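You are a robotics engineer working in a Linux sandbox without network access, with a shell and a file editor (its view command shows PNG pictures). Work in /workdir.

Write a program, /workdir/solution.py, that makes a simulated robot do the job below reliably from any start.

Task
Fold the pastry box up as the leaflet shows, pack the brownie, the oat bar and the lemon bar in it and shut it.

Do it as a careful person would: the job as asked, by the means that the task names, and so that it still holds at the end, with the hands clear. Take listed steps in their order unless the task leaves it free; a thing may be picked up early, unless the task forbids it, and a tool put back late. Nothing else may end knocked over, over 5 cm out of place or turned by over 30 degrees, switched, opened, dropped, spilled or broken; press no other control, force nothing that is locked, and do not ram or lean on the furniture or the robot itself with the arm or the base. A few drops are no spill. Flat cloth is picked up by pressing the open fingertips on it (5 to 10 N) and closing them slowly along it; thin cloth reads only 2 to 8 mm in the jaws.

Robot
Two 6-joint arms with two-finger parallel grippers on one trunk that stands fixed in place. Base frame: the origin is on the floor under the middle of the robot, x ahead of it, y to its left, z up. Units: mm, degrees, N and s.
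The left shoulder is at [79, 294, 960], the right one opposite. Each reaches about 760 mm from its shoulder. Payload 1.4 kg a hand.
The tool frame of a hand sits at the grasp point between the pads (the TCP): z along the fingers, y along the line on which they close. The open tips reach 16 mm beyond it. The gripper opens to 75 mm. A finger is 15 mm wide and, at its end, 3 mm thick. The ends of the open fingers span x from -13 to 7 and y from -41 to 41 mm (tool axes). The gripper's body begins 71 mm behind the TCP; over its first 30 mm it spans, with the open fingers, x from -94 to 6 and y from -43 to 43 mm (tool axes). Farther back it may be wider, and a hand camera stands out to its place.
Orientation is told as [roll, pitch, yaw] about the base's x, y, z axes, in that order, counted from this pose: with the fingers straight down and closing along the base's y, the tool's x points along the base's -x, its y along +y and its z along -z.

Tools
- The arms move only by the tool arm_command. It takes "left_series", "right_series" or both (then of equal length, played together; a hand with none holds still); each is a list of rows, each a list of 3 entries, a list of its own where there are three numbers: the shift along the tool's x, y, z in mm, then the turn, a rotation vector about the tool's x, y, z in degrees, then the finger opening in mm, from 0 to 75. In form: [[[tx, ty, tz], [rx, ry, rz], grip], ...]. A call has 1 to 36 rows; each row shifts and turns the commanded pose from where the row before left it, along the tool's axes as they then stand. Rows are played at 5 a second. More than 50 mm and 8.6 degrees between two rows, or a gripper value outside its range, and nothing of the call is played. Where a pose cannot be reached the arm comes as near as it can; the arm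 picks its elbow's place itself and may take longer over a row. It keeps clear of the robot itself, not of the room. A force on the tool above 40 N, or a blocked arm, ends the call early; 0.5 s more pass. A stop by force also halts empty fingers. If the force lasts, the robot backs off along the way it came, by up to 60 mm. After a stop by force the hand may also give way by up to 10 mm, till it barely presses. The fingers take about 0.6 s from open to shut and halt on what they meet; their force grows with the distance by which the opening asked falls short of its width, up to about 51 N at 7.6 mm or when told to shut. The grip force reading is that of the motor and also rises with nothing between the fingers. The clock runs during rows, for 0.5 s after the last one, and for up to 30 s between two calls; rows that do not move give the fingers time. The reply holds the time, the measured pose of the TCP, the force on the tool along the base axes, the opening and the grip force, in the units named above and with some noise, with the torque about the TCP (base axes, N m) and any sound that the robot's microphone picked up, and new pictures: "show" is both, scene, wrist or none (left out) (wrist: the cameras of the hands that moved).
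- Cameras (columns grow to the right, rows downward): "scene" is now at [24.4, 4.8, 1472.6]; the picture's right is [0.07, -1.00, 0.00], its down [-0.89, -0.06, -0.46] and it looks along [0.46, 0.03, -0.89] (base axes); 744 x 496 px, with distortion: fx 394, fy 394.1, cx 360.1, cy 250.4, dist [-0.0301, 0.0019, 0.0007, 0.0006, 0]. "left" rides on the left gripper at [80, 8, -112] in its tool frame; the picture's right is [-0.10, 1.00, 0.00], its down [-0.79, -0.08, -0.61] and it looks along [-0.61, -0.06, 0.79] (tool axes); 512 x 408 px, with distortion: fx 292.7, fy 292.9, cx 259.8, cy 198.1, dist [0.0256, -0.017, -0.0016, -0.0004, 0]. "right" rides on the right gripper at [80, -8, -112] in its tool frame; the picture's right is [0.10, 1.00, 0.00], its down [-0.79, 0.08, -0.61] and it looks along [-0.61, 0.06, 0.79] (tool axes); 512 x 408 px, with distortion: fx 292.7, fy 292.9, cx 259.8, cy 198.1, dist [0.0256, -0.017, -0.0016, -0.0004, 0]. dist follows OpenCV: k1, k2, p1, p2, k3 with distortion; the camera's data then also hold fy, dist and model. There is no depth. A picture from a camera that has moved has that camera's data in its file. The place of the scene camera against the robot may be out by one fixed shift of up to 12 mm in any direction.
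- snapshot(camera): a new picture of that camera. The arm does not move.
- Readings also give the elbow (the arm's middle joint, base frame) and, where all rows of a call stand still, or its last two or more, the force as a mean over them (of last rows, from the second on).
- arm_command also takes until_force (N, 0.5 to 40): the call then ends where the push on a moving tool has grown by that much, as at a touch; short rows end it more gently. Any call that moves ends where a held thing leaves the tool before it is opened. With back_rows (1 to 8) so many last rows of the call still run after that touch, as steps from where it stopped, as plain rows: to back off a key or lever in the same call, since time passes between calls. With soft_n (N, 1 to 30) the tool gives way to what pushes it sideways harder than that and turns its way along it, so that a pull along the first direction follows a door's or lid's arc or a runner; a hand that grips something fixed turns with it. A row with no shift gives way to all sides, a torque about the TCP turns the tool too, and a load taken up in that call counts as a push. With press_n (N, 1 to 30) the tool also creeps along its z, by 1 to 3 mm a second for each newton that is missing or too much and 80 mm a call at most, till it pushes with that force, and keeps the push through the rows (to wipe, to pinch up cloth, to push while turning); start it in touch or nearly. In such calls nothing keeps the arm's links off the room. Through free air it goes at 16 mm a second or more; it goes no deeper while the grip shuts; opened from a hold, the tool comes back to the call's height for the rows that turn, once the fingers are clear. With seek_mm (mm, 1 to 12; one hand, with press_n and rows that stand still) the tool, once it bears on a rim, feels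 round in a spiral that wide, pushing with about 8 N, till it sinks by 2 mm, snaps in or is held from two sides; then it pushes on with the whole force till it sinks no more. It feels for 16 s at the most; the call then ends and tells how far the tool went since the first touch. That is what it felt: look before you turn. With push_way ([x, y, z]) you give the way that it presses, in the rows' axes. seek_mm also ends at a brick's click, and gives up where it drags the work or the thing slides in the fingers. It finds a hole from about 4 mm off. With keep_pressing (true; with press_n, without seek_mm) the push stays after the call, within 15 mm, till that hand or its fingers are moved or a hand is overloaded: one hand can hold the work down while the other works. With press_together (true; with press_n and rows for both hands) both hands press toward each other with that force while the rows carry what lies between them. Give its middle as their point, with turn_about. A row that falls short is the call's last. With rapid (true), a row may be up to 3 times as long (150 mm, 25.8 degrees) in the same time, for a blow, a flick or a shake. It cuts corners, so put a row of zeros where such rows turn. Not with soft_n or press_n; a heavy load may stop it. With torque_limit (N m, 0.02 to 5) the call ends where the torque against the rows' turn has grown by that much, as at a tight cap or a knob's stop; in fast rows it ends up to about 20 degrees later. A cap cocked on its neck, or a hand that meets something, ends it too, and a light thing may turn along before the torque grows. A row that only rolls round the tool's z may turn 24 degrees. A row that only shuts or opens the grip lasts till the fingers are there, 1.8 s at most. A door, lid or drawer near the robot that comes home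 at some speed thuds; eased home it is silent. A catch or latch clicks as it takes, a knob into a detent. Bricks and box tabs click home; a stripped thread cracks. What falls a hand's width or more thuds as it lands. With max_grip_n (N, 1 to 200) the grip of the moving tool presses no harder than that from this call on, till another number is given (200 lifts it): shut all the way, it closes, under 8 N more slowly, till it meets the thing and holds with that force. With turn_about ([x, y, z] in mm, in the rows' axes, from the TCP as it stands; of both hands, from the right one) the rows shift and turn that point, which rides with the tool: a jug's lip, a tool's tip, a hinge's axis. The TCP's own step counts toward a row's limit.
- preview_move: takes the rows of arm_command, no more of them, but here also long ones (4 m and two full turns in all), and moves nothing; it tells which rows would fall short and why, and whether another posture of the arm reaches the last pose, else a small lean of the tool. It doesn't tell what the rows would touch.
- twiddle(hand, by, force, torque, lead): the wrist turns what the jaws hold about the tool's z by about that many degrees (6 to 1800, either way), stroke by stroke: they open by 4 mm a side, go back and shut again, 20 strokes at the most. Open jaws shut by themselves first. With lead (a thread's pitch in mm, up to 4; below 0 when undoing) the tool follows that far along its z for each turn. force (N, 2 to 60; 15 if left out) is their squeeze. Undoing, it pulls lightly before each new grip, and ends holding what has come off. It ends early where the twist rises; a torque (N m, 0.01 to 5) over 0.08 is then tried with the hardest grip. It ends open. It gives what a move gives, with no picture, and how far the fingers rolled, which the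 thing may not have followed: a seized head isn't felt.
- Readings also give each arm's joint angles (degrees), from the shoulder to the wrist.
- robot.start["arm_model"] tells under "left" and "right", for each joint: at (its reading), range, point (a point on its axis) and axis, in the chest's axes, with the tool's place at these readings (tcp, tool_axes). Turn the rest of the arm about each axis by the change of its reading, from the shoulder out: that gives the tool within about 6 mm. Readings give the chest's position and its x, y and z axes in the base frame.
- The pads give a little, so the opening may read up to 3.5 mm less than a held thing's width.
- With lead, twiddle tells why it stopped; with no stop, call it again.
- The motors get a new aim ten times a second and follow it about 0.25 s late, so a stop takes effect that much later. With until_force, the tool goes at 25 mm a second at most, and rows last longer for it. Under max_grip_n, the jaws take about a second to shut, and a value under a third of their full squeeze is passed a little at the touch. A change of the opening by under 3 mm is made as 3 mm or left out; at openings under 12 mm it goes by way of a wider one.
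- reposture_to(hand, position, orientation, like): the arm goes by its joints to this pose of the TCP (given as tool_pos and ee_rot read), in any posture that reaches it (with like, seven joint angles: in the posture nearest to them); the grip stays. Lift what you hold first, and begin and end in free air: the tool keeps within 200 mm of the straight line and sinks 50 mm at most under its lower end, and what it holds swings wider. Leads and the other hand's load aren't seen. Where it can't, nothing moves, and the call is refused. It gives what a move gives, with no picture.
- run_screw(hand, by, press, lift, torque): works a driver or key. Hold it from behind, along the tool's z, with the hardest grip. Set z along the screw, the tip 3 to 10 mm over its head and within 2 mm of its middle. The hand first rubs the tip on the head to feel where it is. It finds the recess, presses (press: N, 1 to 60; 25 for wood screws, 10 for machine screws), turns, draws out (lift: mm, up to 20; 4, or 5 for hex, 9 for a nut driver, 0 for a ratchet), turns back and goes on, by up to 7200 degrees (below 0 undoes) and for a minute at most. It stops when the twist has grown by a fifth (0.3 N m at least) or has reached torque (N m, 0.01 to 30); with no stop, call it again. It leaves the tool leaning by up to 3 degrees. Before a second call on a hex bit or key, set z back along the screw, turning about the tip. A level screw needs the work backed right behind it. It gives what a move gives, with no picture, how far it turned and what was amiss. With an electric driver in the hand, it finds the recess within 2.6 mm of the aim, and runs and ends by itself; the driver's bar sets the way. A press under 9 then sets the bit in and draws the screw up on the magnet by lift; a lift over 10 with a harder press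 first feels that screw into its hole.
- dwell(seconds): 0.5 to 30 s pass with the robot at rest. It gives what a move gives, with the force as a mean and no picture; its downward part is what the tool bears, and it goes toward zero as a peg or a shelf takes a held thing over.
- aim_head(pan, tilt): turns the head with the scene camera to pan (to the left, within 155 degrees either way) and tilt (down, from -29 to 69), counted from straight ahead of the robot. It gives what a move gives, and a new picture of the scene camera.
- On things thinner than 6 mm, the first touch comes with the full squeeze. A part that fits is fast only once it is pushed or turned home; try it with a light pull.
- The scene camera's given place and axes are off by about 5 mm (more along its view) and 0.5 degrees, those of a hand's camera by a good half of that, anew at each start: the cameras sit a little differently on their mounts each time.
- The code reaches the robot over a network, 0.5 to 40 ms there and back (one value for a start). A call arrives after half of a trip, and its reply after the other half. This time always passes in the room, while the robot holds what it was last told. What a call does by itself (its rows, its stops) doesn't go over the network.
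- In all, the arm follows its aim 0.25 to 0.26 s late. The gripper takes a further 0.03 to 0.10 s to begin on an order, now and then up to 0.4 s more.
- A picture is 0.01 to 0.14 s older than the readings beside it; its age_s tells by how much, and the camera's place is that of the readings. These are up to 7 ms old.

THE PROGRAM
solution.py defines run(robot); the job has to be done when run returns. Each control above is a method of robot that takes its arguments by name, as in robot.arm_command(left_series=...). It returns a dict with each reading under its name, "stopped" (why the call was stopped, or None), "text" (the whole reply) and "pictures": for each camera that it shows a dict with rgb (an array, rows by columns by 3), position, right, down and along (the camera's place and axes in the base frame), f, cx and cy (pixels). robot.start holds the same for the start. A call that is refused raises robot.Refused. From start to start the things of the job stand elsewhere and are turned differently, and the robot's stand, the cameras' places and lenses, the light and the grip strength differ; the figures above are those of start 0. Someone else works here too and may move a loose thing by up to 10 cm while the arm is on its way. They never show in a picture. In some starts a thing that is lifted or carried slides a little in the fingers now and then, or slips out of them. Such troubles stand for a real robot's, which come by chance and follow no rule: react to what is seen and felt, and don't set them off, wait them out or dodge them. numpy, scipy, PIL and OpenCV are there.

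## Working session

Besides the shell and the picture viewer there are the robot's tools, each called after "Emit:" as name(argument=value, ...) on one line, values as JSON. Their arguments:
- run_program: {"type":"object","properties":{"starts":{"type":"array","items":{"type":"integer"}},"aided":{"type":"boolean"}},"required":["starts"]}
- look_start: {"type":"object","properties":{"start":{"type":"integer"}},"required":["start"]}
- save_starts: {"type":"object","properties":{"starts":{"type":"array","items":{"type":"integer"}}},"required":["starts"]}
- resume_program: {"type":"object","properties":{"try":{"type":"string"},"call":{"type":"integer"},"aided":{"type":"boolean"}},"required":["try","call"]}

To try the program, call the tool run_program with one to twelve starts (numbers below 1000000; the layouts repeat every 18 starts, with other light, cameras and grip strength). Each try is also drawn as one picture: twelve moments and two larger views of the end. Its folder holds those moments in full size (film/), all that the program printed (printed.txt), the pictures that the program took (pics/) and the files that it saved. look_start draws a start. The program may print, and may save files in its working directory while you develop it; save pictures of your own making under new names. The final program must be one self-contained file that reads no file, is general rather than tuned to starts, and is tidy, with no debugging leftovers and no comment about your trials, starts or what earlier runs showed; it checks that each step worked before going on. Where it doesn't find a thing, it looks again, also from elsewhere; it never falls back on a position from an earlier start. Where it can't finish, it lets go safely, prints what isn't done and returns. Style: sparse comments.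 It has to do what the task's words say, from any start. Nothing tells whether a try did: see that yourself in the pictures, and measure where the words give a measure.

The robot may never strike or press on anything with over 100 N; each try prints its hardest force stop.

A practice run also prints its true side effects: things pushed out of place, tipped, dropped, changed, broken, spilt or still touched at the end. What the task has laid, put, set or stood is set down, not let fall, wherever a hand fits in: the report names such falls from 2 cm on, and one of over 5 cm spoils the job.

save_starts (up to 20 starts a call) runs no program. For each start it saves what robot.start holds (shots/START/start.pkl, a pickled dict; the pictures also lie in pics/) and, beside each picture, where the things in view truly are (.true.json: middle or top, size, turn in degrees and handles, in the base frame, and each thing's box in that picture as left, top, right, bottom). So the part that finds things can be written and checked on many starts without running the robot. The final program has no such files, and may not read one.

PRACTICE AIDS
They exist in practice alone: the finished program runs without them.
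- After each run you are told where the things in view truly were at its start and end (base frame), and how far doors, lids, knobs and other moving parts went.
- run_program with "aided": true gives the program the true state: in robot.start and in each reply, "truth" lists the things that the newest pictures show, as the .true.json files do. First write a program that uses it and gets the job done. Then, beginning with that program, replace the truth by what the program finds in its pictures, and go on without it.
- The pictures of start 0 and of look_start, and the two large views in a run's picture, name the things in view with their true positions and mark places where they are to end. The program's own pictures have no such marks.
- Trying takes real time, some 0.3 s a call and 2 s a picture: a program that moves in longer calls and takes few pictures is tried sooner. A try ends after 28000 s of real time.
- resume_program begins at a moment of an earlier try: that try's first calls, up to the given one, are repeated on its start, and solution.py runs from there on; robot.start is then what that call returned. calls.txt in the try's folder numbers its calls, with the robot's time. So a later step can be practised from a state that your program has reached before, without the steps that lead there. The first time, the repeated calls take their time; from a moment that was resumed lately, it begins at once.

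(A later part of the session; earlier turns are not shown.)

```bash
cd /workdir && cat src/h_cakes.py src/l_run.py
```

```text
# ---------------------------------------------------------------- moving the cakes

def grasps(name, rough):
    """Poses of a hand that holds a cake, in the cake's frame, and their costs.

    Pitch adds to the reach; rough grasps add more by taking the cake at its near end or askew.
    """
    length, width, _ = CAKES[name]
    yaws = range(0, 360, 90 if length == width else 180)
    yaw, pitch = combinations(yaws, (0, 12, 24, 33, 41)).T
    poses, cost = turn(Z, yaw) @ tip_at(vec(0.35 * pitch - 11, 0, 4.5), 0, pitch, point=TOE), pitch / 8
    if not rough:
        return poses, cost
    yaw, pitch, skew = combinations(yaws, (33, 44, 50, 55), np.linspace(-1, 1, 5) * (18 if length == width else 28)).T
    s, c = sind(abs(skew)), cosd(skew)
    x = np.interp(pitch, (44, 55), (18, 10)) + (width * s - length * c) / 2
    y = np.sign(skew) * (width / c + 2 * x * s / c - length * s - width * c) / 4
    more = turn(Z, yaw - skew) @ tip_at(vec(x, y, np.interp(pitch, (50, 55), (5, 9))), 0, pitch, point=TOE)
    return join(poses, more), np.r_[cost, 12 + pitch / 8 + abs(skew) / 3]


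def cake_points(name, T):
    return apply(T, combinations((-0.5, -0.17, 0.17, 0.5), (-0.5, 0, 0.5), (0.3, 1)) * CAKES[name])


def slots(name):
    """Places for a cake in the tray, clear of the lid's wings and flap, and their costs: corners are best."""
    x, y, yaw = combinations(np.linspace(-1, 1, 13), np.linspace(-1, 1, 13), (0, 90, 180, 270)).T
    play = (76, 74) - np.where(yaw[:, None] % 180 == 0, CAKES[name][:2], CAKES[name][1::-1]) / 2
    return move(x * play[:, 0], 6 + y * play[:, 1], CARD) @ turn(Z, yaw), ((1 - abs(vec(x, y))) * play).sum(1) / 3


class Carrier(Surveyor):
    """Moves cakes out of the way and into the box."""

    def cake_room(self, name, T):
        """How far a cake at T keeps from the standing card and the other cakes."""
        card = surface(self.angles, 16)
        points = [apply(self.box, card[card[:, 2] > 8]), [(0, 0, 0)]]
        points += [cake_points(other, pose) for other, pose in self.all_cakes().items() if other != name]
        return cake_block(name, T).distance(np.vstack(points)).min(-1)

    def grasp_margins(self, side, name, T, grips, opening):
        poses = up(vec(0, 25, 65 if T[0, 2, 3] > TABLE + 1 else 35)) @ (T[:, None] @ grips)[:, :, None]
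        return np.minimum(self.margin(side, poses, opening, self.box, self.angles, [name]).min(-1), 15)

    def best_move(self, name, targets, cost):
        """The hand and the grasp for taking a cake to one of the targets, and that target."""
        parking = len(targets) and targets[0, 2, 3] < TABLE + 1
        grips, effort = grasps(name, rough=parking)
        effort = effort + self.whim(len(effort))
        room = np.minimum(1.5 * self.cake_room(name, targets) - 6, 15)
        best = np.argsort(cost - 1.5 * room + 1000 * (room <= 0))[:min(1200, (room > 0).sum())]
        targets, cost, room = targets[best], cost[best], room[best]
        moves = []
        for side in SIDE:
            pick = self.grasp_margins(side, name, self.cakes[name][None], grips, 75)[0]
            for i in np.argsort(effort - pick + 1000 * (pick <= 0))[:min(8, (pick > 0).sum(), len(targets))]:
                margin = np.minimum(self.grasp_margins(side, name, targets, grips[i:i + 1], CAKES[name][1] + 12)[:, 0], room)
                score = np.where(margin > 5 * parking, 1.5 * margin + pick[i] - cost - effort[i], -np.inf)
                moves.append((score.max(), side, grips[i], targets[score.argmax()]))
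        best = max(moves, key=lambda found: found[0], default=[-np.inf])
        return best[1:] if np.isfinite(best[0]) else None

    def free_places(self, name, card):
        """Places on the table for a cake, and their distances from the blank and from the card's points."""
        u, v, yaw = combinations(range(-480, 500, 24), range(55, 420, 24), range(0, 180, 30)).T
        T = self.table @ move(u, v, 0) @ turn(Z, yaw)
        T = T[(norm(origin(T) - (150, 0, TABLE)) < 620) & (self.room_gap(origin(T)[:, None] + 20 * Z, 0) > 50)]
        gap = cake_block(name, T).distance(np.vstack([card, apply(self.box, surface(self.angles))]) * (1, 1, 0) + TABLE * Z).min(-1)
        T, gap = T[gap > 22], gap[gap > 22]
        return join(T, T @ turn(Z, 180)), np.tile(gap, 2)

    def park(self, name, card=np.zeros((0, 3))):
        """Sets a cake down where it is easy to take, clear of the card's points; one out of reach is turned instead."""
        T, gap = self.free_places(name, card)
        grips, effort = (a[1::2] for a in grasps(name, False))
        handy = np.max([(self.grasp_margins(side, name, T[:len(T) // 2], grips, 75) - effort).max(1) for side in SIDE], 0)
        cost = norm(origin(T) - origin(self.cakes[name])) / 25 - np.minimum(gap, 110 if len(card) else 50) / 4
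        cost -= np.tile(handy.clip(-60), 2) * (0.5 if len(card) else 1)
        if self.carry(name, T, cost):
            return
        centre = origin(self.cakes[name])
        lanes = np.vstack([centre + np.arange(60, 230, 20)[:, None] * unit((shoulder_of(side) - centre) * (1, 1, 0)) for side in SIDE])
        for other, pose in self.cakes.items():
            if other != name and cake_block(other, pose).distance(lanes).min() < 18:
                return self.park(other, np.vstack([card, lanes]))
        self.turn_cake(name)

    def nearest_first(self):
        return sorted(self.cakes, key=lambda name: norm(origin(self.cakes[name])[:2]))

    def pack(self, name):
        places, cost = slots(name)
        if self.carry(name, self.box @ places, cost):
            self.packed[name] = inv(self.box) @ self.cakes.pop(name)
            self.observe()
        else:
            self.park(name)

    def table_shade(self, view, centre):
        ring = centre + lattice(range(-120, 121, 8), range(-120, 121, 8))
        shades = shade_at(view, ring[view.sees(ring)])
        shades = shades[shades[:, 0] > np.median(shades[:, 0]) - 0.7]
        return np.median(shades[shades[:, 1] <= np.percentile(shades[:, 1], 35)], 0)

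    def come_to(self, side, name, T, opening):
        """Takes a hand to T and finds the cake anew with its camera; gives the change of the cake's pose."""
        self.stand_aside(OTHER[side], avoid=self.hands[side].spheres(T, opening))
        self.fly(side, T, opening)
        view, before = self.look(side), self.cakes[name]
        cake, shown, seen = self.trace(view, name, self.table_shade(view, origin(before)), before, (8, 8, 30))
        self.note('close', name, cake, origin(cake) - origin(before), shown, seen, view)
        if seen < 0.25:
            return np.eye(4)
        if shown < 0.4 * seen:
            self.lose(name)
            raise Moved(f'the {name} has been moved')
        self.cakes[name] = cake
        return cake @ inv(before)

    def turn_cake(self, name):
        """Pushes a far cake at one end so that it turns toward the hand."""
        length, width, _ = CAKES[name]
        yaw, end, most = combinations(range(0, 360, 90 if length == width else 180), (1, -1), (30, 45, 60, 80)).T[..., None]
        along = end * (length / 2 - 9)
        pivot = move(-(length ** 2 + width ** 2) / 13 / along, 0, 0)
        cakes = self.cakes[name] @ turn(Z, yaw) @ pivot @ turn(Z, end * (np.linspace(0, 1, 16) * (most + 18) - 18)) @ inv(pivot)
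        tips = origin(cakes @ move(along, -width / 2 - 2, 0))
        room = np.minimum(self.cake_room(name, cakes[:, -1]), self.room_gap(cake_points(name, cakes[:, -1]), 0))
        grips, effort = grasps(name, True)
        then = np.max([(self.grasp_margins(side, name, cakes[:, -1], grips, 75) - effort / 2).max(1) for side in SIDE], 0)
        choices = []
        for side, swivel, pitch in itertools.product(SIDE, (0, 20, -20), (48, 55)):
            way = heading(side, tips[:, :1]) + swivel
            paths = tip_at(tips + 13 * Z, way, pitch)
            margin = self.margin(side, join(up(30) @ paths[:, :1], paths), 0, self.box, self.angles, [name]).min(1)
            facing = cosd(yaw_of(cakes) + 90 - way)[:, 3:].min(1)
            score = np.min([margin, 2 * room, 12 * (facing + 0.6)], 0).clip(None, 10)
            score = np.where(score > 0, score + then - most[:, 0] / 10, -np.inf)
            choices.append((score.max(), side, paths[score.argmax()], cakes[score.argmax(), -1]))
        score, side, path, cake = max(choices, key=lambda choice: choice[0])
        if not np.isfinite(score):
            raise Failed(f'cannot reach the {name}')
        self.note('turn', name, side, self.cakes[name], cake, score)
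        change = self.come_to(side, name, up(30) @ path[0], 0)
        if max(apart(change @ cake, cake)) > 14:
            return
        path, cake, self.busy[side] = change @ path, change @ cake, None
        self.go(side, join(up(vec(20, 12, 6, 2)) @ path[0], path, path[-1]))
        self.cakes[name] = cake
        self.go(side, up(vec(0, 2, 10, 20, 35)) @ back_off(path[-1], vec(4, 10, 14, 16, 16)))
        del self.busy[side]

    def carry(self, name, targets, cost):
        """Takes a cake to the best of the targets; tells whether it could reach one."""
        for _ in range(4):
            found = self.best_move(name, targets, cost)
            if found is None:
                return False
            side, grip, target = found
            planned = self.cakes[name] @ grip
            self.note('carry', name, side, self.cakes[name], target, apply(grip, TOE), np.degrees(np.arccos(-grip[2, 2])))
            self.stand_aside(OTHER[side], avoid=self.hands[side].spheres(line(planned, up(60) @ target @ grip, 60, 30), 75))
            T = self.come_to(side, name, up(35) @ planned, 75) @ planned
            if max(apart(T, planned)) < 12 and self.grasp_margins(side, name, self.cakes[name][None], grip[None], 75).min() > -3:
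                break
        else:
            raise Failed(f'cannot get hold of the {name}')
        self.busy[side] = None
        self.go(side, up(vec(30, 24, 18, 13, 8, 4, 1, 0)) @ T)
        # A hard bar stops the jaws; a soft cake hardly does, and would be dented if they shut any farther.
        for force in (3, 4) if name == 'oat bar' else (6, 7):
            self.go(side, T, [0.88 * CAKES[name][1]] * 12, max_grip_n=force)
            self.note('gripped', self.opening(side), self.squeeze(side))
            if self.squeeze(side) > 2:
                break
        self.load = side, name, grip
        if not self.holds_cake():
            raise Failed(f'missed the {name}')
        self.go(side, up(vec(3, 8, 14, 18)) @ T, carrying=True)
        self.set_down(target)
        return True

    def set_down(self, target):
        side, name, grip = self.load
        lift = 70 if target[2, 3] > TABLE + 1 else 18
        self.fly(side, up(lift) @ target @ grip)
        self.go(side, up(np.r_[np.arange(lift, 8, -8), 5, 2, 0, -1, -1]) @ target @ grip, carrying=True)
        self.note('lowered', self.opening(side))
        if not self.holds_cake():
            raise Slipped(f'lost the {name}')
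        self.set_grip(side, self.opening(side) + 14, 4)
        self.cakes[name], self.load = target, None
        self.go(side, up(np.linspace(4, max(lift, 35), 6)) @ target @ grip)
        del self.busy[side]

    def holds_cake(self):
        return self.squeeze(self.load[0]) > 1.1

    def load_margin(self, T):
        """How much room the carried cake has with the hand at T."""
        _, name, grip = self.load
        cake = T @ inv(grip)
        P = cake_points(name, cake)
        return 2 * np.min([self.cake_room(name, cake), self.room_gap(P, 0), CHEST.distance(P).min(-1), P[..., 2].min(-1) - TABLE - 11], 0)
# ---------------------------------------------------------------- the job

class Job(Planner):
    placed = False

    def advance(self):
        """Does the next thing; tells whether there was any."""
        steps = remaining(self.angles)
        if not steps:
            return False
        if self.missing():
            self.seek_cakes()
        least, self.placed = 1 if self.placed else 4, False
        step = next((s for s in (remaining(self.angles, shift)[0] for shift in range(4)) if self.can(s, least)), None)
        if step is None:
            self.place_for(steps)
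            self.placed = True
        elif isinstance(step, Close) and self.cakes:
            self.pack(self.nearest_first()[0])
        else:
            self.perform(step)
        return True

    def unload(self):
        """Puts a cake that is still in the hand back, or else down where it is."""
        side, name, grip = self.load
        self.wait(1)
        if self.holds_cake():
            with contextlib.suppress(Failed):
                return self.set_down(self.cakes[name])
        if self.holds_cake():
            height = origin(self.pose(side) @ inv(grip))[2] - TABLE
            with contextlib.suppress(Failed):
                self.go(side, up(-np.linspace(0, height, 20)) @ self.pose(side), until_force=8)
        self.load, self.cakes[name] = None, self.pose(side) @ inv(grip)
        self.lose(name)

    def let_go(self):
        """Sets down what the hands hold and draws them out, the working hand before its helper."""
        if self.load:
            self.unload()
        for side, way in reversed(list(self.busy.items())):
            with contextlib.suppress(Failed):
                if way is None:
                    self.go(side, self.pose(side))
                else:
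                    i = np.argmin(sum(apart(way, self.pose(side))))
                    self.go(side, join(line(self.hands[side].aim, way[i], 6, 3), way[i // 2:i + 1][::-1]))
            with contextlib.suppress(Failed):
                self.set_grip(side, max(self.opening(side) + 16, 36) if self.opening(side) > 0.8 else 0, 4, max_grip_n=200)
                self.withdraw(side, 55)
        self.busy = {}
        self.angles = {**self.angles, 'tilt': 0}

    def recover(self):
        self.let_go()
        step, fixed = self.doing, WALLS if locked(self.angles) else ()
        if step:
            self.observe({name: 12 for name in step.touch if name not in fixed}, guesses=step.guesses)
        else:
            self.observe()
        self.doing = None

    def work(self):
        self.survey()
        troubles, upset = 0, False
        for _ in range(90):
            try:
                if upset:
                    self.recover()
                upset = False
                if not self.advance():
                    return
                self.setbacks = 0
            except Failed as trouble:
                self.note('TROUBLE', trouble)
                troubles, self.setbacks, upset = troubles + 1, self.setbacks + 1, True
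                if troubles > 12:
                    raise
        raise Failed('it takes too many attempts')


def run(robot):
    job = Job(robot)
    try:
        job.work()
    except (Failed, robot.Refused) as trouble:
        with contextlib.suppress(robot.Refused):
            job.let_go()
        undone = [step.name for step in remaining(job.angles)] + [name for name in CAKES if name not in job.packed]
        print(f'Gave up, as {trouble}. Not folded or packed:', ', '.join(undone))
```

```bash
cd /workdir && cat src/i_plan.py
```

```text
# ---------------------------------------------------------------- choosing how and where to work

def jaws(inner, lean, opening, flip, skew=0):
    """In a crease's frame: a hand across it with the inner fingertip at inner, leaning in over the base."""
    return frame(inner) @ turn(X, lean) @ move(0, opening / 2, 0) @ attitude(90 + 90 * flip) @ turn(Y, skew) @ frame(-TIP)


def inner_tip(opening, flip):
    return TIP + vec(0, flip * (opening / 2 + 1.5), 0)


def by_faces(x, y, way, flip, skew=0):
    """In a panel's frame: a hand that holds it by its faces, the fingers pointing that way."""
    return move(x, y, 0) @ turn(Z, way) @ turn(Y, 90) @ turn(Z, 90 * flip) @ turn(Y, skew) @ frame(-TIP)


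def ramp(force, rows, more=0):
    return np.minimum(np.arange(1, rows + more + 1) / rows, 1)[:, None] * force


FRONT = turn(Z, 180)
SLANTS = np.array([(0, 0), (0, 50), (0, -50), (15, 0), (15, 45), (15, -45), (30, 0), (42, 0)], float)


def finger_on(side, P, slant):
    """Shut fingers with their toe on P; slant holds their pitch and how far the hand is swung off the arm's line."""
    return tip_at(P, heading(side, P) + slant[..., 1], slant[..., 0], point=TOE)


class Step:
    """Something that one hand does to the box, while a helper may hold it.

    Each option has a cost and a few telling poses in the box frame; shape gives the box's angles at these.
    Doing it gives the angles that have to be looked at afterwards; guesses are other ways in which it may have come out.
    """
    helper, bearing, guesses = None, vec(0, 0, 0), ()

    def sketch(self, options, cost, poses, openings, shape, touch):
        self.options, self.cost, self.poses, self.openings = options, np.ravel(cost), poses, np.array(openings, float)
        self.shape, self.touch = shape, touch

    def review(self, job):
        pass

    def swept(self):
        """Points that the raised card passes through."""
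        size = self.poses.shape[:2]
        P = np.vstack([surface({name: np.broadcast_to(angle, size)[i, k] for name, angle in self.shape.items()}, 36)
                       for i in (0, -1) for k in range(size[1])])
        return np.unique(P[P[:, 2] > 15].round(), axis=0)


class Finger:
    """A helper that holds the box down with a fingertip on one of the spots."""
    opening, touch = 0, ()

    def __init__(self, angles, x, y):
        self.shape, self.spots = dict(angles), bare(angles, lattice(x, y, CARD))
        self.cost = (norm(self.spots - self.spots[0])[:, None] / 40 + SLANTS[:, 0] / 15).ravel()

    def poses(self, side, boxes):
        return back_off(finger_on(side, apply(boxes, self.spots)[:, :, None], SLANTS).reshape(len(boxes), -1, 1, 4, 4), (25, 0))

    def take(self, job, side, option):
        job.press(side, self.poses(side, job.box[None])[0, option, 1], 18)
        job.follow()

    def leave(self, job, side):
        job.go(side, up(vec(2, 8)) @ job.pose(side))
        job.withdraw(side, 22)


class WallGrip:
    """A helper that holds the locked tray by its front wall."""
    opening, touch = 16, ('front', 'top', 'inner', 'near front ear', 'far front ear')
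    options = combinations((0, 35, -35), (1, -1), (0, 15, -15, 30, -30))
    cost = abs(options[:, 0]) / 15 + abs(options[:, 2]) / 6

    def __init__(self, shape):
        along, flip, skew = self.options.T
        self.shape, self.grips = shape, FRONT @ jaws(vec(along, 88.7, 28), 0, 9.5, flip, skew)

    def poses(self, side, boxes):
        return boxes[:, None, None] @ tipped(self.shape.get('tilt', 0)) @ self.grips[:, None]

    def take(self, job, side, option):
        T = job.box @ self.grips[option]
        job.approach(side, T, 30, 45)
        job.go(side, T, [0] * 4, max_grip_n=200)
        job.busy[side] = join(T)
        job.note('wall', job.opening(side))
        if not 6 < job.opening(side) < 13:
            raise Failed('missed the front wall')

    def leave(self, job, side):
        job.set_grip(side, 26)
        job.withdraw(side, 45)
        job.angles = {**job.angles, 'grips': job.angles['grips'] + 1}


class Planner(Carrier):
    """Picks hands, options and the box's place for the steps, and moves the box there."""
    doing = None

    def rate(self, step, boxes, breadth=1):
        """For each place of the box: the margin of the best choice, its cost, hand and option, and the helper's option."""
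        each, choices, places = np.arange(len(boxes)), [], boxes[:, None, None]
        P = apply(boxes, step.swept)
        room = np.min([CHEST.distance(P).min(-1) - 4, self.room_gap(P, 0) - 8, self.inland(apply(boxes, step.bearing)) - 15], 0)
        for side, costs in zip(SIDE, step.cost + self.whim((2, len(step.cost)))):
            margins = self.margin(side, places @ step.poses, step.openings, places, step.shape, step.touch).min(-1)
            margins = np.minimum(margins, room.clip(None, ROOMY)[:, None])
            for option in np.argsort(costs - margins - 50 * (margins > 0))[:, :breadth if step.helper else 1].T:
                margin, cost, hold = margins[each, option], costs[option], np.zeros(len(boxes), int)
                live = margin > 0
                if step.helper and live.any():
                    busy = self.hands[side].spheres(boxes[live, None] @ step.poses[option[live]], step.openings)
                    gap, hold[live] = self.rate_helper(OTHER[side], step.helper, boxes[live], busy)
                    margin[live], cost[live] = np.minimum(margin[live], gap), cost[live] + step.helper.cost[hold[live]]
                choices.append((margin, cost, np.full(len(boxes), side), option, hold))
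        best = np.argmax([margin - cost + 50 * (margin > 0) for margin, cost, *_ in choices], 0)
        return [np.array(column)[best, each] for column in zip(*choices)]

    def rate_helper(self, side, helper, boxes, busy):
        """For each box, the margin of the helper's best option while the other arm takes up the busy spheres, and that option."""
        T = helper.poses(side, boxes)
        margin = self.margin(side, T, helper.opening, boxes[:, None, None], helper.shape, helper.touch).min(-1)
        i, j = np.nonzero(margin > 0)
        S = self.hands[side].spheres(T[i, j], helper.opening)
        for k in range(busy.shape[1]):
            margin[i, j] = np.minimum(margin[i, j], arm_gap(S[:, min(k, S.shape[1] - 1)], busy[i, k]) - ARMS_APART)
        best = (np.minimum(margin, ROOMY) - helper.cost - self.whim(len(helper.cost)) + 50 * (margin > 0)).argmax(1)
        return margin[np.arange(len(boxes)), best], best

    def can(self, step, least=1):
        return self.rate(step, self.box[None], 3)[0][0] > least

    def box_margin(self, boxes):
        """How well the box keeps on the table and clear of the other things."""
        P = apply(boxes, surface(self.angles))
        inland = self.inland(apply(boxes, vec(0, (0, 80), 0))).min(-1)
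        return np.min([self.room_gap(P, 0) - 8, self.cake_gap(P, 0) - 10, CHEST.distance(P).min(-1) - 12, inland - 35], 0)

    @contextlib.contextmanager
    def without_cakes(self):
        cakes, self.cakes = self.cakes, {}
        try:
            yield cakes
        finally:
            self.cakes = cakes

    def best_place(self, steps):
        """The place for the box that suits the first step and as many of the next as may be; cakes can be moved."""
        rng = np.random.default_rng(1 + self.setbacks)
        boxes = join(self.box, on_table(*rng.uniform((230, -200, -25), (560, 260, 85), (6000, 3)).T))
        with self.without_cakes() as cakes:
            least = np.minimum(self.box_margin(boxes) + 8, ROOMY)
            P = apply(boxes, surface(self.angles, 60))
            liking = rng.uniform(0, 4, len(boxes)) + 6 * (np.arange(len(boxes)) == 0)
            liking -= sum(3 * (cake_block(name, T).distance(P).min(-1) < 30) for name, T in cakes.items())
            passed = 0
            for step in steps:
                order = np.argsort(-least - liking)[:(least > (8 if passed else 2)).sum()]
                margins = np.zeros(0)
                while len(margins) < len(order) and (margins > 15).sum() < (40 if step.helper else 300):
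                    margins = np.r_[margins, self.rate(step, boxes[order[len(margins):len(margins) + 60]])[0]]
                if not (margins > (8 if passed else 3)).any():
                    break
                order, passed = order[:len(margins)], passed + 1
                boxes, least, liking = boxes[order], np.minimum(least[order], margins), liking[order]
        self.note('place', passed, len(steps), least.max(), (least > 8).sum(), boxes[(least + liking).argmax()])
        if not passed:
            raise Failed(f'found no place to fold the {steps[0].name}')
        return boxes[(least + liking).argmax()]

    def box_way(self, goal):
        """Poses for the box on its way to the goal, 5 mm apart."""
        def travel(d):
            return norm(d * (1, 1, 4))

        start = vec(*origin(self.box)[:2], yaw_of(self.box))
        end = vec(*origin(goal)[:2], start[2] + wrap(yaw_of(goal) - start[2]))
        way, margins = self.find_way(start, end, lambda x: self.box_margin(on_table(*np.moveaxis(x, -1, 0))), travel, vec(30, 30, 10))
        return join(self.box, on_table(*self.paced(way, margins, travel, 5).T))

    def clear_way(self, goal, spare):
        """Parks the cakes that lie on the box's way, or within spare of its goal."""
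        def in_way(name):
            gaps = cake_block(name, self.cakes[name]).distance(way * (1, 1, 0) + TABLE * Z).min(-1)
            return gaps[0] < spare or gaps.min() < min(14, gaps[-1] - 3)

        with self.without_cakes():
            way = apply(self.box_way(goal)[::-4], surface(self.angles, 48))
        for _ in range(6):
            name = next(filter(in_way, self.nearest_first()), None)
            if name is None:
                return
            self.park(name, way.reshape(-1, 3)[::3])

    def slide(self, goal):
        """Drags the blank toward the goal with a fingertip of each hand, as far as they reach."""
        boxes = self.box_way(goal)[:45]
        flat = bare(self.angles, lattice((-125, -60, 0, 60, 125), (-190, -125, -60, 0, 60, 125, 190, 250, 310), CARD))
        while len(boxes) > 1:
            rows = np.linspace(0, len(boxes) - 1, 6)
            keys, lagging = boxes[rows.astype(int)], boxes[(0.7 * rows).astype(int)]  # the fingertips slip a little
            picks = []
            for side in SIDE:
                T = finger_on(side, np.swapaxes(apply(keys, flat), 0, 1)[:, None], SLANTS[:, None])
                margin = np.min([self.margin(side, T, 0, at, self.angles) for at in (keys, lagging)] + [self.inland(apply(T, TOE)) - 10], 0)
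                margin = margin.min(-1).clip(None, 15) - SLANTS[:, 0] / 12
                spot = np.flatnonzero(margin.max(1) > 2)
                slant = margin[spot].argmax(1)
                picks.append((flat[spot], SLANTS[slant], margin[spot, slant], self.hands[side].spheres(T[spot, slant], 0)))
            (a, _, room_a, arm_a), (b, _, room_b, arm_b) = picks
            if len(a) and len(b):
                room = np.minimum(np.minimum(room_a[:, None], room_b), arm_gap(arm_a[:, None], arm_b).min(-1) - ARMS_APART)
                score = room + np.minimum(norm(a[:, None] - b), 300) / 20 - 100 * (room < 2) + self.whim(room.shape)
                if score.max() > 0:
                    break
            boxes = boxes[:len(boxes) * 2 // 3]
        else:
            raise Failed('found no hold to slide the box by')
        paths = {}
        for side, (spots, slants, _, _), i in zip(SIDE, picks, np.unravel_index(score.argmax(), score.shape)):
            paths[side] = finger_on(side, apply(boxes, spots[i]), slants[i])
        self.note('slide', len(boxes), boxes[-1], room.flat[score.argmax()])
        for side in SIDE:
            self.stand_aside(side, avoid=self.hands[OTHER[side]].spheres(paths[OTHER[side]][:1], 0))
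        for side in SIDE:
            self.press(side, paths[side][0], 13)
        self.make_sure('right')
        self.box = boxes[-1]
        self.rub(paths)
        for side in SIDE:
            self.withdraw(side, 30)
        self.observe({name: 4 for name in SIDES if self.angles.get(name, 0) > 60})

    def rub(self, paths):
        """Takes pressing fingertips along their paths, pushing on as hard as it takes for them to keep up."""
        ways = {side: unit(np.gradient(apply(path, TOE), axis=0) + 1e-9) for side, path in paths.items()}
        push, last = dict.fromkeys(SIDE, 6.0), len(paths['left']) - 1
        for rows in np.array_split(np.arange(last + 1), last // 6 + 1) + [[last] * 3] * 4:
            for side in SIDE:
                borne = self.reading[side + '_ft_force'][2]
                paths[side] = up(0.15 * (borne - np.clip(borne, 11, 19))) @ paths[side]
            self.play({side: self.hands[side].leaning(paths[side][rows], push[side] * ways[side][rows] - 13 * Z, TOE) for side in SIDE})
            lags = {side: (apply(paths[side][rows[-1]], TOE) - apply(self.pose(side), TOE)) @ ways[side][rows[-1]] for side in SIDE}
            push = {side: np.clip(push[side] + 0.22 * lags[side], 0, 14) for side in SIDE}
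            if rows[-1] == last and max(lags.values()) < 2.5:
                break
        self.note('rubbed', push, lags)
        self.play({side: join(self.hands[side].leaning(path[-1], -4 * Z, TOE), up(vec(0, 6)) @ path[-1]) for side, path in paths.items()})

    def drag(self, goal):
        """Drags the locked tray toward the goal by its front wall, as far as one hand reaches."""
        boxes, grip, best = self.box_way(goal), WallGrip(self.angles), []
        for side in SIDE:
            margin = self.margin(side, grip.poses(side, boxes)[:, :, 0], 16, boxes[:, None], self.angles, grip.touch)
            least = np.minimum.accumulate(margin)
            count = (least > 3).sum(0)
            score = 5 * count + np.minimum(least[count - 1, np.arange(len(count))], 15) - grip.cost
            best.append((score.max(), side, score.argmax(), count[score.argmax()]))
        _, side, option, count = max(best)
        if count < 2:
            raise Failed('found no hold to drag the box by')
        path = boxes[:count] @ grip.grips[option]
        self.note('drag', side, count, len(boxes), boxes[count - 1])
        self.stand_aside(OTHER[side], avoid=self.hands[side].spheres(path[::4], 16))
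        grip.take(self, side, option)
        self.box, self.busy[side] = boxes[count - 1], None
        self.go(side, join(path, path[-1]))
        grip.leave(self, side)
        self.observe()

    def approach(self, side, T, opening, distance=30, check=True):
        """Flies a hand to a place behind T, makes sure that the box is still there, and goes in along the fingers."""
        self.fly(side, back_off(T, distance), opening)
        if check:
            self.make_sure(side)
        self.busy[side] = None
        self.go(side, back_off(T, [d for d in (70, 55, 42, 30, 20, 13, 8, 4, 1.5, 0) if d < distance]))

    def press(self, side, T, force):
        self.approach(side, T, 0, 25, check=False)
        self.go(side, T, force=ramp(-force * Z, 5, 1), point=TOE)
        if apply(self.pose(side), TOE)[2] > apply(T, TOE)[2] + 7:
            raise Failed('the fingertip met something on its way down')

    def place_for(self, steps):
        """Moves the box until the first step can be done, and as many of the next as may be."""
        goal = self.best_place(steps)
        for _ in range(5):
            distance, angle = apart(self.box, goal)
            there = distance < 20 and angle < 6
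            if there and self.calibrated_at is not None and max(apart(self.box, self.calibrated_at) * vec(1, 3)) > 80:
                self.calibrated_at = None
                with contextlib.suppress(Failed):
                    self.calibrate(5, 0)
            if there and self.can(steps[0]):
                return
            with self.without_cakes():
                cramped = there and self.can(steps[0])
            self.clear_way(goal, 110 if cramped else 25)
            if not cramped:
                (self.drag if locked(self.angles) else self.slide)(goal)
        raise Failed('could not move the box into reach')

    def perform(self, step):
        (margin,), _, (side,), (option,), (hold,) = self.rate(step, self.box[None], 3)
        self.note(type(step).__name__, step.name, side, step.options[option], margin)
        other, self.doing = OTHER[side], step
        if step.helper:
            self.stand_aside(side, avoid=self.hands[other].spheres(step.helper.poses(other, self.box[None])[0, hold], 0))
            step.helper.take(self, other, hold)
        else:
            self.stand_aside(other, avoid=self.hands[side].spheres(self.box @ step.poses[option], step.openings))
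        loose = step.do(self, side, *step.options[option])
        views = [self.look(side)]
        if other in self.busy:
            step.helper.leave(self, other)
        self.observe(loose, views, step.guesses)
        self.doing = None
        step.review(self)
```

```bash
cd /workdir && cat src/j_tray.py
```

```text
# ---------------------------------------------------------------- folding the tray
# Card springs back: a crease keeps about 0.63 of what it was bent beyond its first 11 degrees.

def kept(angle):
    return max(0.63 * (angle - 11), 0)


def on_panel(along, angle, r, n=0):
    """In a crease's frame: the point r out on its panel and n over it."""
    return vec(along, r * cosd(angle) - n * sind(angle), r * sind(angle) + n * cosd(angle))


WIDTH = {'far side': 55.3, 'near side': 55.3, 'inner': 53.5}
SPAN = {'far side': 60, 'near side': 60, 'inner': 20}


class Pinch(Step):
    """Takes a lying panel between crease and edge and rolls it up as far as the grip lasts."""

    def __init__(self, angles, name):
        self.name, self.start, self.crease = name, angles.get(name, 0), hinge(angles, name)
        self.after, self.root = {**angles, name: 36}, np.interp(self.start, (8, 18), (1, -2))
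        self.above = 30 + 40 * sind(self.start)
        options = combinations(np.linspace(-SPAN[name], SPAN[name], 5), (1, -1), (40, 48, 58))
        along, flip, top = options.T[..., None]
        lean = top * (0, 0, 0.5, 1)
        self.sketch(options, abs(along) / 20 + (58 - top) / 2, back_off(self.pose(along, flip, lean, 62), (self.above, 0, 0, 0)), 62,
                    {**angles, name: self.start + lean}, with_children([name]))

    def pose(self, along, flip, lean, opening):
        return self.crease @ jaws(on_panel(along, lean, self.root, CARD / 2), lean - np.degrees(2.7 / opening), opening, flip)

    def do(self, job, side, along, flip, top):
        width, press = WIDTH[self.name] * cosd(self.start) - self.root, -22 * Z

        def pose(lean, opening=width):
            return job.box @ self.pose(along, flip, lean, opening)

        job.approach(side, pose(0, width + 7), width + 7, self.above)
        job.go(side, pose(0, width + 7), force=ramp(press, 5, 2))
        job.go(side, pose(0, width + vec(4, 0, 0, 0, 0, 0)), width - 7, press, max_grip_n=14)
        if self.start > 8 and job.squeeze(side) < 8:
            job.go(side, pose(0, np.full(6, width - 4)), width - 16, press)
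        if self.start + top < 61:  # it takes a second pinch, which starts best from a low panel
            top = max(min(top, 11 + (68 - top) / 0.63 - self.start), 8)
        lean, top, rate = 0, round(min(top, 78 - self.start)), 0.25 if self.start < 10 else 0.5
        yields = self.start > 20 and job.squeeze(side) < 2.5
        while lean < top and job.squeeze(side) > 2.5:
            leans = np.arange(lean, min(top, lean + 4) + 0.01, rate)[1:] if lean else np.arange(1.0, 8)
            job.go(side, pose(leans), force=press, point=TIP + (inner_tip(width, flip) - TIP) * np.minimum(leans / 3, 1)[:, None])
            lean = leans[-1]
        held = job.squeeze(side) > 2.5
        job.note('pinched', lean, held, job.opening(side))
        job.angles[self.name] = max(self.start, 33 * yields, kept(self.start + lean - (0 if held else 4)))
        if held:
            job.wait(4)
            leans = np.arange(lean, 0.45 * lean, -3)
            job.go(side, pose(leans), force=press, point=inner_tip(width, flip))
            lean = leans[-1]
        job.go(side, up(vec(0, 3, 3, 3, 3)) @ pose(lean), [job.hands[side].grip] * 2 + [width + 10])
        job.withdraw(side, 35)
        return {} if yields else {self.name: 2 if held else 4}


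def squeeze_pose(crease, along, flip, opening, height=CARD / 2):
    return crease @ jaws(vec(along, -1.5, height), 0, opening, flip)


def squeeze_up(job, side, name, along, flip):
    """Shuts the jaws on a propped panel, which stands it upright between them."""
    crease = job.box @ hinge(job.angles, name)
    wide = min(71, WIDTH[name] * cosd(job.angles[name]) + 9)
    job.approach(side, squeeze_pose(crease, along, flip, wide), wide + 3, 30 + 35 * sind(job.angles[name]))
    job.go(side, squeeze_pose(crease, along, flip, wide), force=ramp(-18 * Z, 4), point=inner_tip(wide, flip))
    openings = np.r_[np.linspace(wide, 3, int(wide / 3.2) + 2), 3, 3]
    press = -Z * np.interp(openings, (20, 35), (10, 18))[:, None]
    job.go(side, squeeze_pose(crease, along, flip, openings), openings, press, inner_tip(openings, flip), max_grip_n=30)
    job.note('squeezed', job.opening(side))
    if 7 < job.opening(side) < 32:
        job.set_grip(side, 0, 4, max_grip_n=200)
    if job.opening(side) > 9:
        job.angles[name] = 22
        raise Failed(f'the {name} did not stand up')
    job.angles[name] = kept(90)


def bend(job, side, path, name, force=None):
    """Clamps a panel, takes it along the path and holds it there: a crease needs some seconds to take its set."""
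    job.go(side, path[0], [0] * 4, max_grip_n=200)
    job.note('clamped', job.opening(side))
    if not 0.8 < job.opening(side) < 7:
        raise Failed(f'missed the {name}')
    job.busy[side] = path
    job.go(side, path, force=force)
    job.wait(8)
    job.note('turned', job.opening(side))
    if job.opening(side) < 0.8:
        raise Failed(f'the {name} slipped out')


class Fold(Step):
    """Takes a propped side by its faces and bends it well past upright."""
    TOP = 152

    def __init__(self, angles, name):
        self.name, self.crease = name, hinge(angles, name)
        self.after = {**angles, **dict.fromkeys(with_children([name]), -14), name: 85}  # the ears end up bent outward
        options = combinations(np.linspace(-60, 60, 5), (1, -1), (0, -12, 12, -24, 24, -36, 36))
        along, flip, skew = options.T[..., None]
        poses = join(back_off(squeeze_pose(self.crease, along, flip, vec(64, 64, 3)), (50, 0, 0)),
                     back_off(self.pose(along, flip, skew, vec(88, 120, self.TOP)), vec(54 / cosd(skew[:, 0]), 0, 0)))
        self.sketch(options, abs(along) / 20 + abs(skew) / 4, poses, (64, 64, 3, 30, 3, 3),
                    {**angles, name: vec(35, 35, 90, 88, 120, self.TOP)}, with_children([name]))

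    def pose(self, along, flip, skew, angle):
        return self.crease @ turn(X, angle) @ by_faces(along, 15, -90, flip, skew)

    def do(self, job, side, along, flip, skew):
        def pose(angle):
            return up(np.interp(angle, (90, 130), (0, 4))) @ job.box @ self.pose(along, flip, skew, angle)

        squeeze_up(job, side, self.name, along, flip)
        job.wait(3)
        # The jaws would lift the blank if they slid up the loaded card, so they open for the higher grip.
        openings, heights = through([(3, 1.5), (48, 1.5), (48, 15), (6, 15)], (6, 3, 9))
        job.go(side, squeeze_pose(job.box @ self.crease, along, flip, openings, heights), openings, max_grip_n=200)
        job.go(side, job.box @ self.pose(along, flip, skew * np.linspace(0, 1, 7), 90), 6)
        bend(job, side, pose(np.linspace(90, self.TOP, 16)), self.name)
        job.go(side, pose(np.linspace(self.TOP, 88, 12)))
        job.angles = self.after
        job.set_grip(side, 30)
        job.withdraw(side, 54 / cosd(skew))
        return {self.name: 2}


def outward(name):
    """Along a flap's crease, +1 or -1: toward an ear's top or a wing's front end."""
    return np.sign(PANELS[name].outline[:, 0].mean())


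class Ear(Step):
    """Takes an ear by its faces from above and turns it in, in two strokes if the wrist can't do it in one."""

    def __init__(self, angles, name):
        self.name, self.before, self.side = name, dict(angles), PANELS[name].parent
        self.start, self.after = angles.get(name, 0), {**angles, name: 88}
        self.helper = Finger(angles, (0, -50, 50), (30, -20, 70, -65, 125, -125, 185, 240))
        options = combinations((1, -1), (0, 12, -12, 24, -24), (152, 147) if self.start > 20 else (152, 147, 110, 90, 70), (0, 14))
        options = options[(options[:, 0] == outward(name)) | (options[:, 1] < 20)]  # else the finger's back meets the side
        flip, skew, top, lead = options.T[..., None]
        turned = self.start + lead + (top - self.start - lead) * (0, 0, 0.5, 1)
        self.sketch(options, abs(skew) / 4 + (152 - top) / 4 + 6 * (top < 130) + lead / 3,
                    back_off(self.pose(flip, skew, self.folds(turned)), (30, 0, 0, 0)), (34, 34, 3, 3), self.folds(turned), [name, self.side])

    def folds(self, angle):
        """A loose side leans out meanwhile, so that the ear clears the base."""
        lean = self.before[self.side]
        return {**self.before, self.name: angle, self.side: np.interp(angle - self.start, (0, 20), (lean, lean if locked(self.before) else min(lean, 83)))}

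    def pose(self, flip, skew, shape):
        s = outward(self.name)
        return unfold(shape)[self.name] @ by_faces(40.5 * s, 45, 90 + 90 * s, flip, skew)

    def do(self, job, side, flip, skew, top, lead):
        angles = np.linspace(self.start + lead, top, int((top - self.start) / 6) + 2)
        path = job.box @ self.pose(flip, skew, self.folds(angles))
        job.approach(side, path[0], 36)
        bend(job, side, path, self.name)
        reached = top - 15 * (job.opening(side) > 3.2)
        rest = {**self.before, self.name: max(kept(reached), self.start), self.side: np.clip(self.before[self.side] + 4, 88, 90)}
        job.go(side, join(path[angles > kept(top) - 2][::-1], job.box @ self.pose(flip, skew, rest)))
        job.angles = {**rest, self.side: max(self.before[self.side], rest[self.side] - 3)}
        job.set_grip(side, 24)
        job.withdraw(side, 32)
        return {self.name: 2} if locked(rest) else {self.name: 2, self.side: 2}


class Lift(Step):
    """Takes the propped inner wall by its faces and raises the front wall with it."""
    name = 'front wall'

    def __init__(self, angles):
        self.helper, self.after = Finger(angles, (0, -45, 45), (50, 70, 25, 0)), {**angles, 'front': 41, 'top': 0, 'inner': 32}
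        options = combinations((0, 20, -20), (1, -1), (0, 14, -14, 28, -28))
        along, flip, skew = options.T[..., None]
        poses = join(back_off(squeeze_pose(hinge({}, 'inner'), along, flip, vec(60, 60)), (50, 0)),
                     back_off(self.pose(along, flip, skew, vec(0, 90, 45)), (0, 0, 35)))
        shape = {**angles, 'front': vec(0, 0, 0, 90, 45), 'top': vec(0, 0, 45, 0, 10), 'inner': vec(35, 35, 45, 0, 35)}
        self.sketch(options, abs(along) / 10 + abs(skew) / 4, poses, (60, 60, 3, 3, 40), shape, FRONT_PANELS)

    def pose(self, along, flip, skew, angle, r=35):
        return unfold({'front': angle, 'top': (90 - angle) / 2, 'inner': (90 - angle) / 2})['inner'] @ by_faces(along, r, -90, flip, skew)

    def do(self, job, side, along, flip, skew):
        def pose(angle):
            return job.box @ self.pose(along, flip, skew, angle)

        squeeze_up(job, side, 'inner', along, flip)
        job.go(side, job.box @ self.pose(along, flip, skew * vec(0, 0, 0.2, 0.5, 0.8, 1), 0, vec(3, 8, 15, 22, 29, 35)), 6)
        angles = np.linspace(0, 90, 21)
        pull = 2.5 * vec(0, sind(angles), cosd(angles)) * np.minimum(angles / 20, 1)[:, None]
        bend(job, side, pose(angles), 'inner wall', pull @ job.box[:3, :3].T)
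        job.go(side, pose(np.linspace(90, 45, 9)))
        job.angles = self.after
        job.set_grip(side, 40)
        job.withdraw(side, 35)
        return {'front': 8}


class Lock(Step):
    """Turns the inner wall over the ears with open jaws and presses its tabs home with the palm."""
    name, bearing = 'inner wall', vec(0, -93, 0)
    PALM = vec(-94, 0, -64)
    # The inner fingertip's distance from the base's middle and its height, then lean, opening, share of the skew and rows.
    SWEEP = np.array([(190, 78, 0, 45, 0, 0), (100, 88, 0, 45, 0, 11), (80, 86, -12, 58, 0, 5), (66, 78, -25, 58, 0, 5),
                      (60, 66, -25, 48, 0, 5), (58, 56, -18, 43, 0, 5), (57, 49, -12.4, 42, 0, 5), (60, 38, -9, 38.5, 0.23, 7),
                      (66, 30, -3.6, 32, 0.64, 7), (72, 26, 0, 26, 1, 7)])

    def __init__(self, angles):
        self.helper = Finger(angles, (0, -45, 45), (50, 70, 25, 125))
        self.after = {**angles, **dict.fromkeys(FRONT_PANELS + SIDES, 90), 'grips': 3}
        options = combinations((45, 60, 72), (1, -1), (22, 18))
        along, flip, skew = options.T[..., None]
        shape = {**angles, 'front': vec(41, 41, 90, 90), 'top': vec(0, 0, 20, 80), 'inner': vec(32, 32, 60, 95)}
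        self.sketch(options, (along - 45) / 8 + (22 - skew), self.pose(along, flip, skew, *self.SWEEP[[0, 0, 3, 9], :5].T),
                    (45, 45, 58, 26), shape, FRONT_PANELS)

    def pose(self, along, flip, skew, y, z, lean, opening, share):
        return FRONT @ jaws(vec(along * flip, y, z - 2.1 * (22 - skew) * share), lean, opening, flip, skew * share)

    def do(self, job, side, along, flip, skew):
        keys = through(self.SWEEP[:, :5], self.SWEEP[1:, 5].astype(int))
        path = job.box @ self.pose(along, flip, skew, *keys)
        job.fly(side, path[0], 45)
        job.make_sure(side)
        job.busy[side] = None
        job.go(side, path, keys[3], ramp(job.box[:3, :3] @ vec(0, 1.5, -2), 12, len(path) - 12))
        job.angles.update(front=51, top=31, inner=70)
        job.heard = ''

        def press(*keys):
            force, opening = through(keys, 8)
            width = np.maximum(opening, 9.5)
            job.go(side, job.box @ self.pose(along, flip, skew, 98.3 - width, 24, 0, width, 1), opening, -force[:, None] * Z, self.PALM)
            job.note('pressed', keys[-1], job.opening(side), job.heard)

        press((0, 26), (12, 26))
        self.helper.leave(job, OTHER[side])
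        force, opening = 12, 26
        for attempt in range(7):
            try:
                press((force, opening), (20, opening / 2 + 3), (20, 6))
                force, opening = min(28 + attempt, 33), 19 if attempt % 3 == 0 else 14
                press((20, 6), (force, opening), (force, opening))
            except Stopped:
                force, opening = 5, job.opening(side)
            if job.heard.count('click') >= 2:
                job.angles = self.after
                break
        press((force, opening), (0, opening), (0, 24 if locked(job.angles) else 45))
        job.go(side, up(vec(5, 15, 30, 45)) @ job.hands[side].aim)
        del job.busy[side]
        return {} if locked(job.angles) else {'front': 15}


class Seat(Step):
    """Presses the front wall's top home with a fingertip: its tabs creep out a little at each grip."""
    name, bearing = 'front wall', vec(0, -93, 0)

    def __init__(self, angles):
        self.after = {**angles, 'grips': 0}
        options = combinations((0, 30, -30), (90, -90, 55, -55, 125, -125), (0, 12, -12, 24, -24))
        along, yaw, lean = options.T[..., None]
        self.sketch(options, abs(along) / 15 + abs(abs(yaw) - 90) / 10 + abs(lean) / 4, back_off(self.pose(along, yaw, lean), (25, 0)),
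                    (0, 0), dict(angles), FRONT_PANELS)

    def pose(self, along, yaw, lean):
        return move(along, -92, 58.5) @ attitude(yaw, 0, lean) @ frame(-TIP)

    def do(self, job, side, *option):
        T = job.box @ self.pose(*option)
        job.approach(side, T, 0, 25)
        job.go(side, T, force=ramp(-28 * Z, 8, 10))
        sunk, aimed = (origin(T)[2] - origin(pose)[2] for pose in (job.pose(side), job.hands[side].aim))
        job.note('seated', sunk, aimed)
        job.go(side, T, force=ramp(-28 * Z, 5)[::-1] + 5 * Z)
        job.withdraw(side, 25)
        if sunk > 0.55 * aimed + 4:
            raise Failed('missed the top of the front wall')
        job.angles = self.after
        return {}
```

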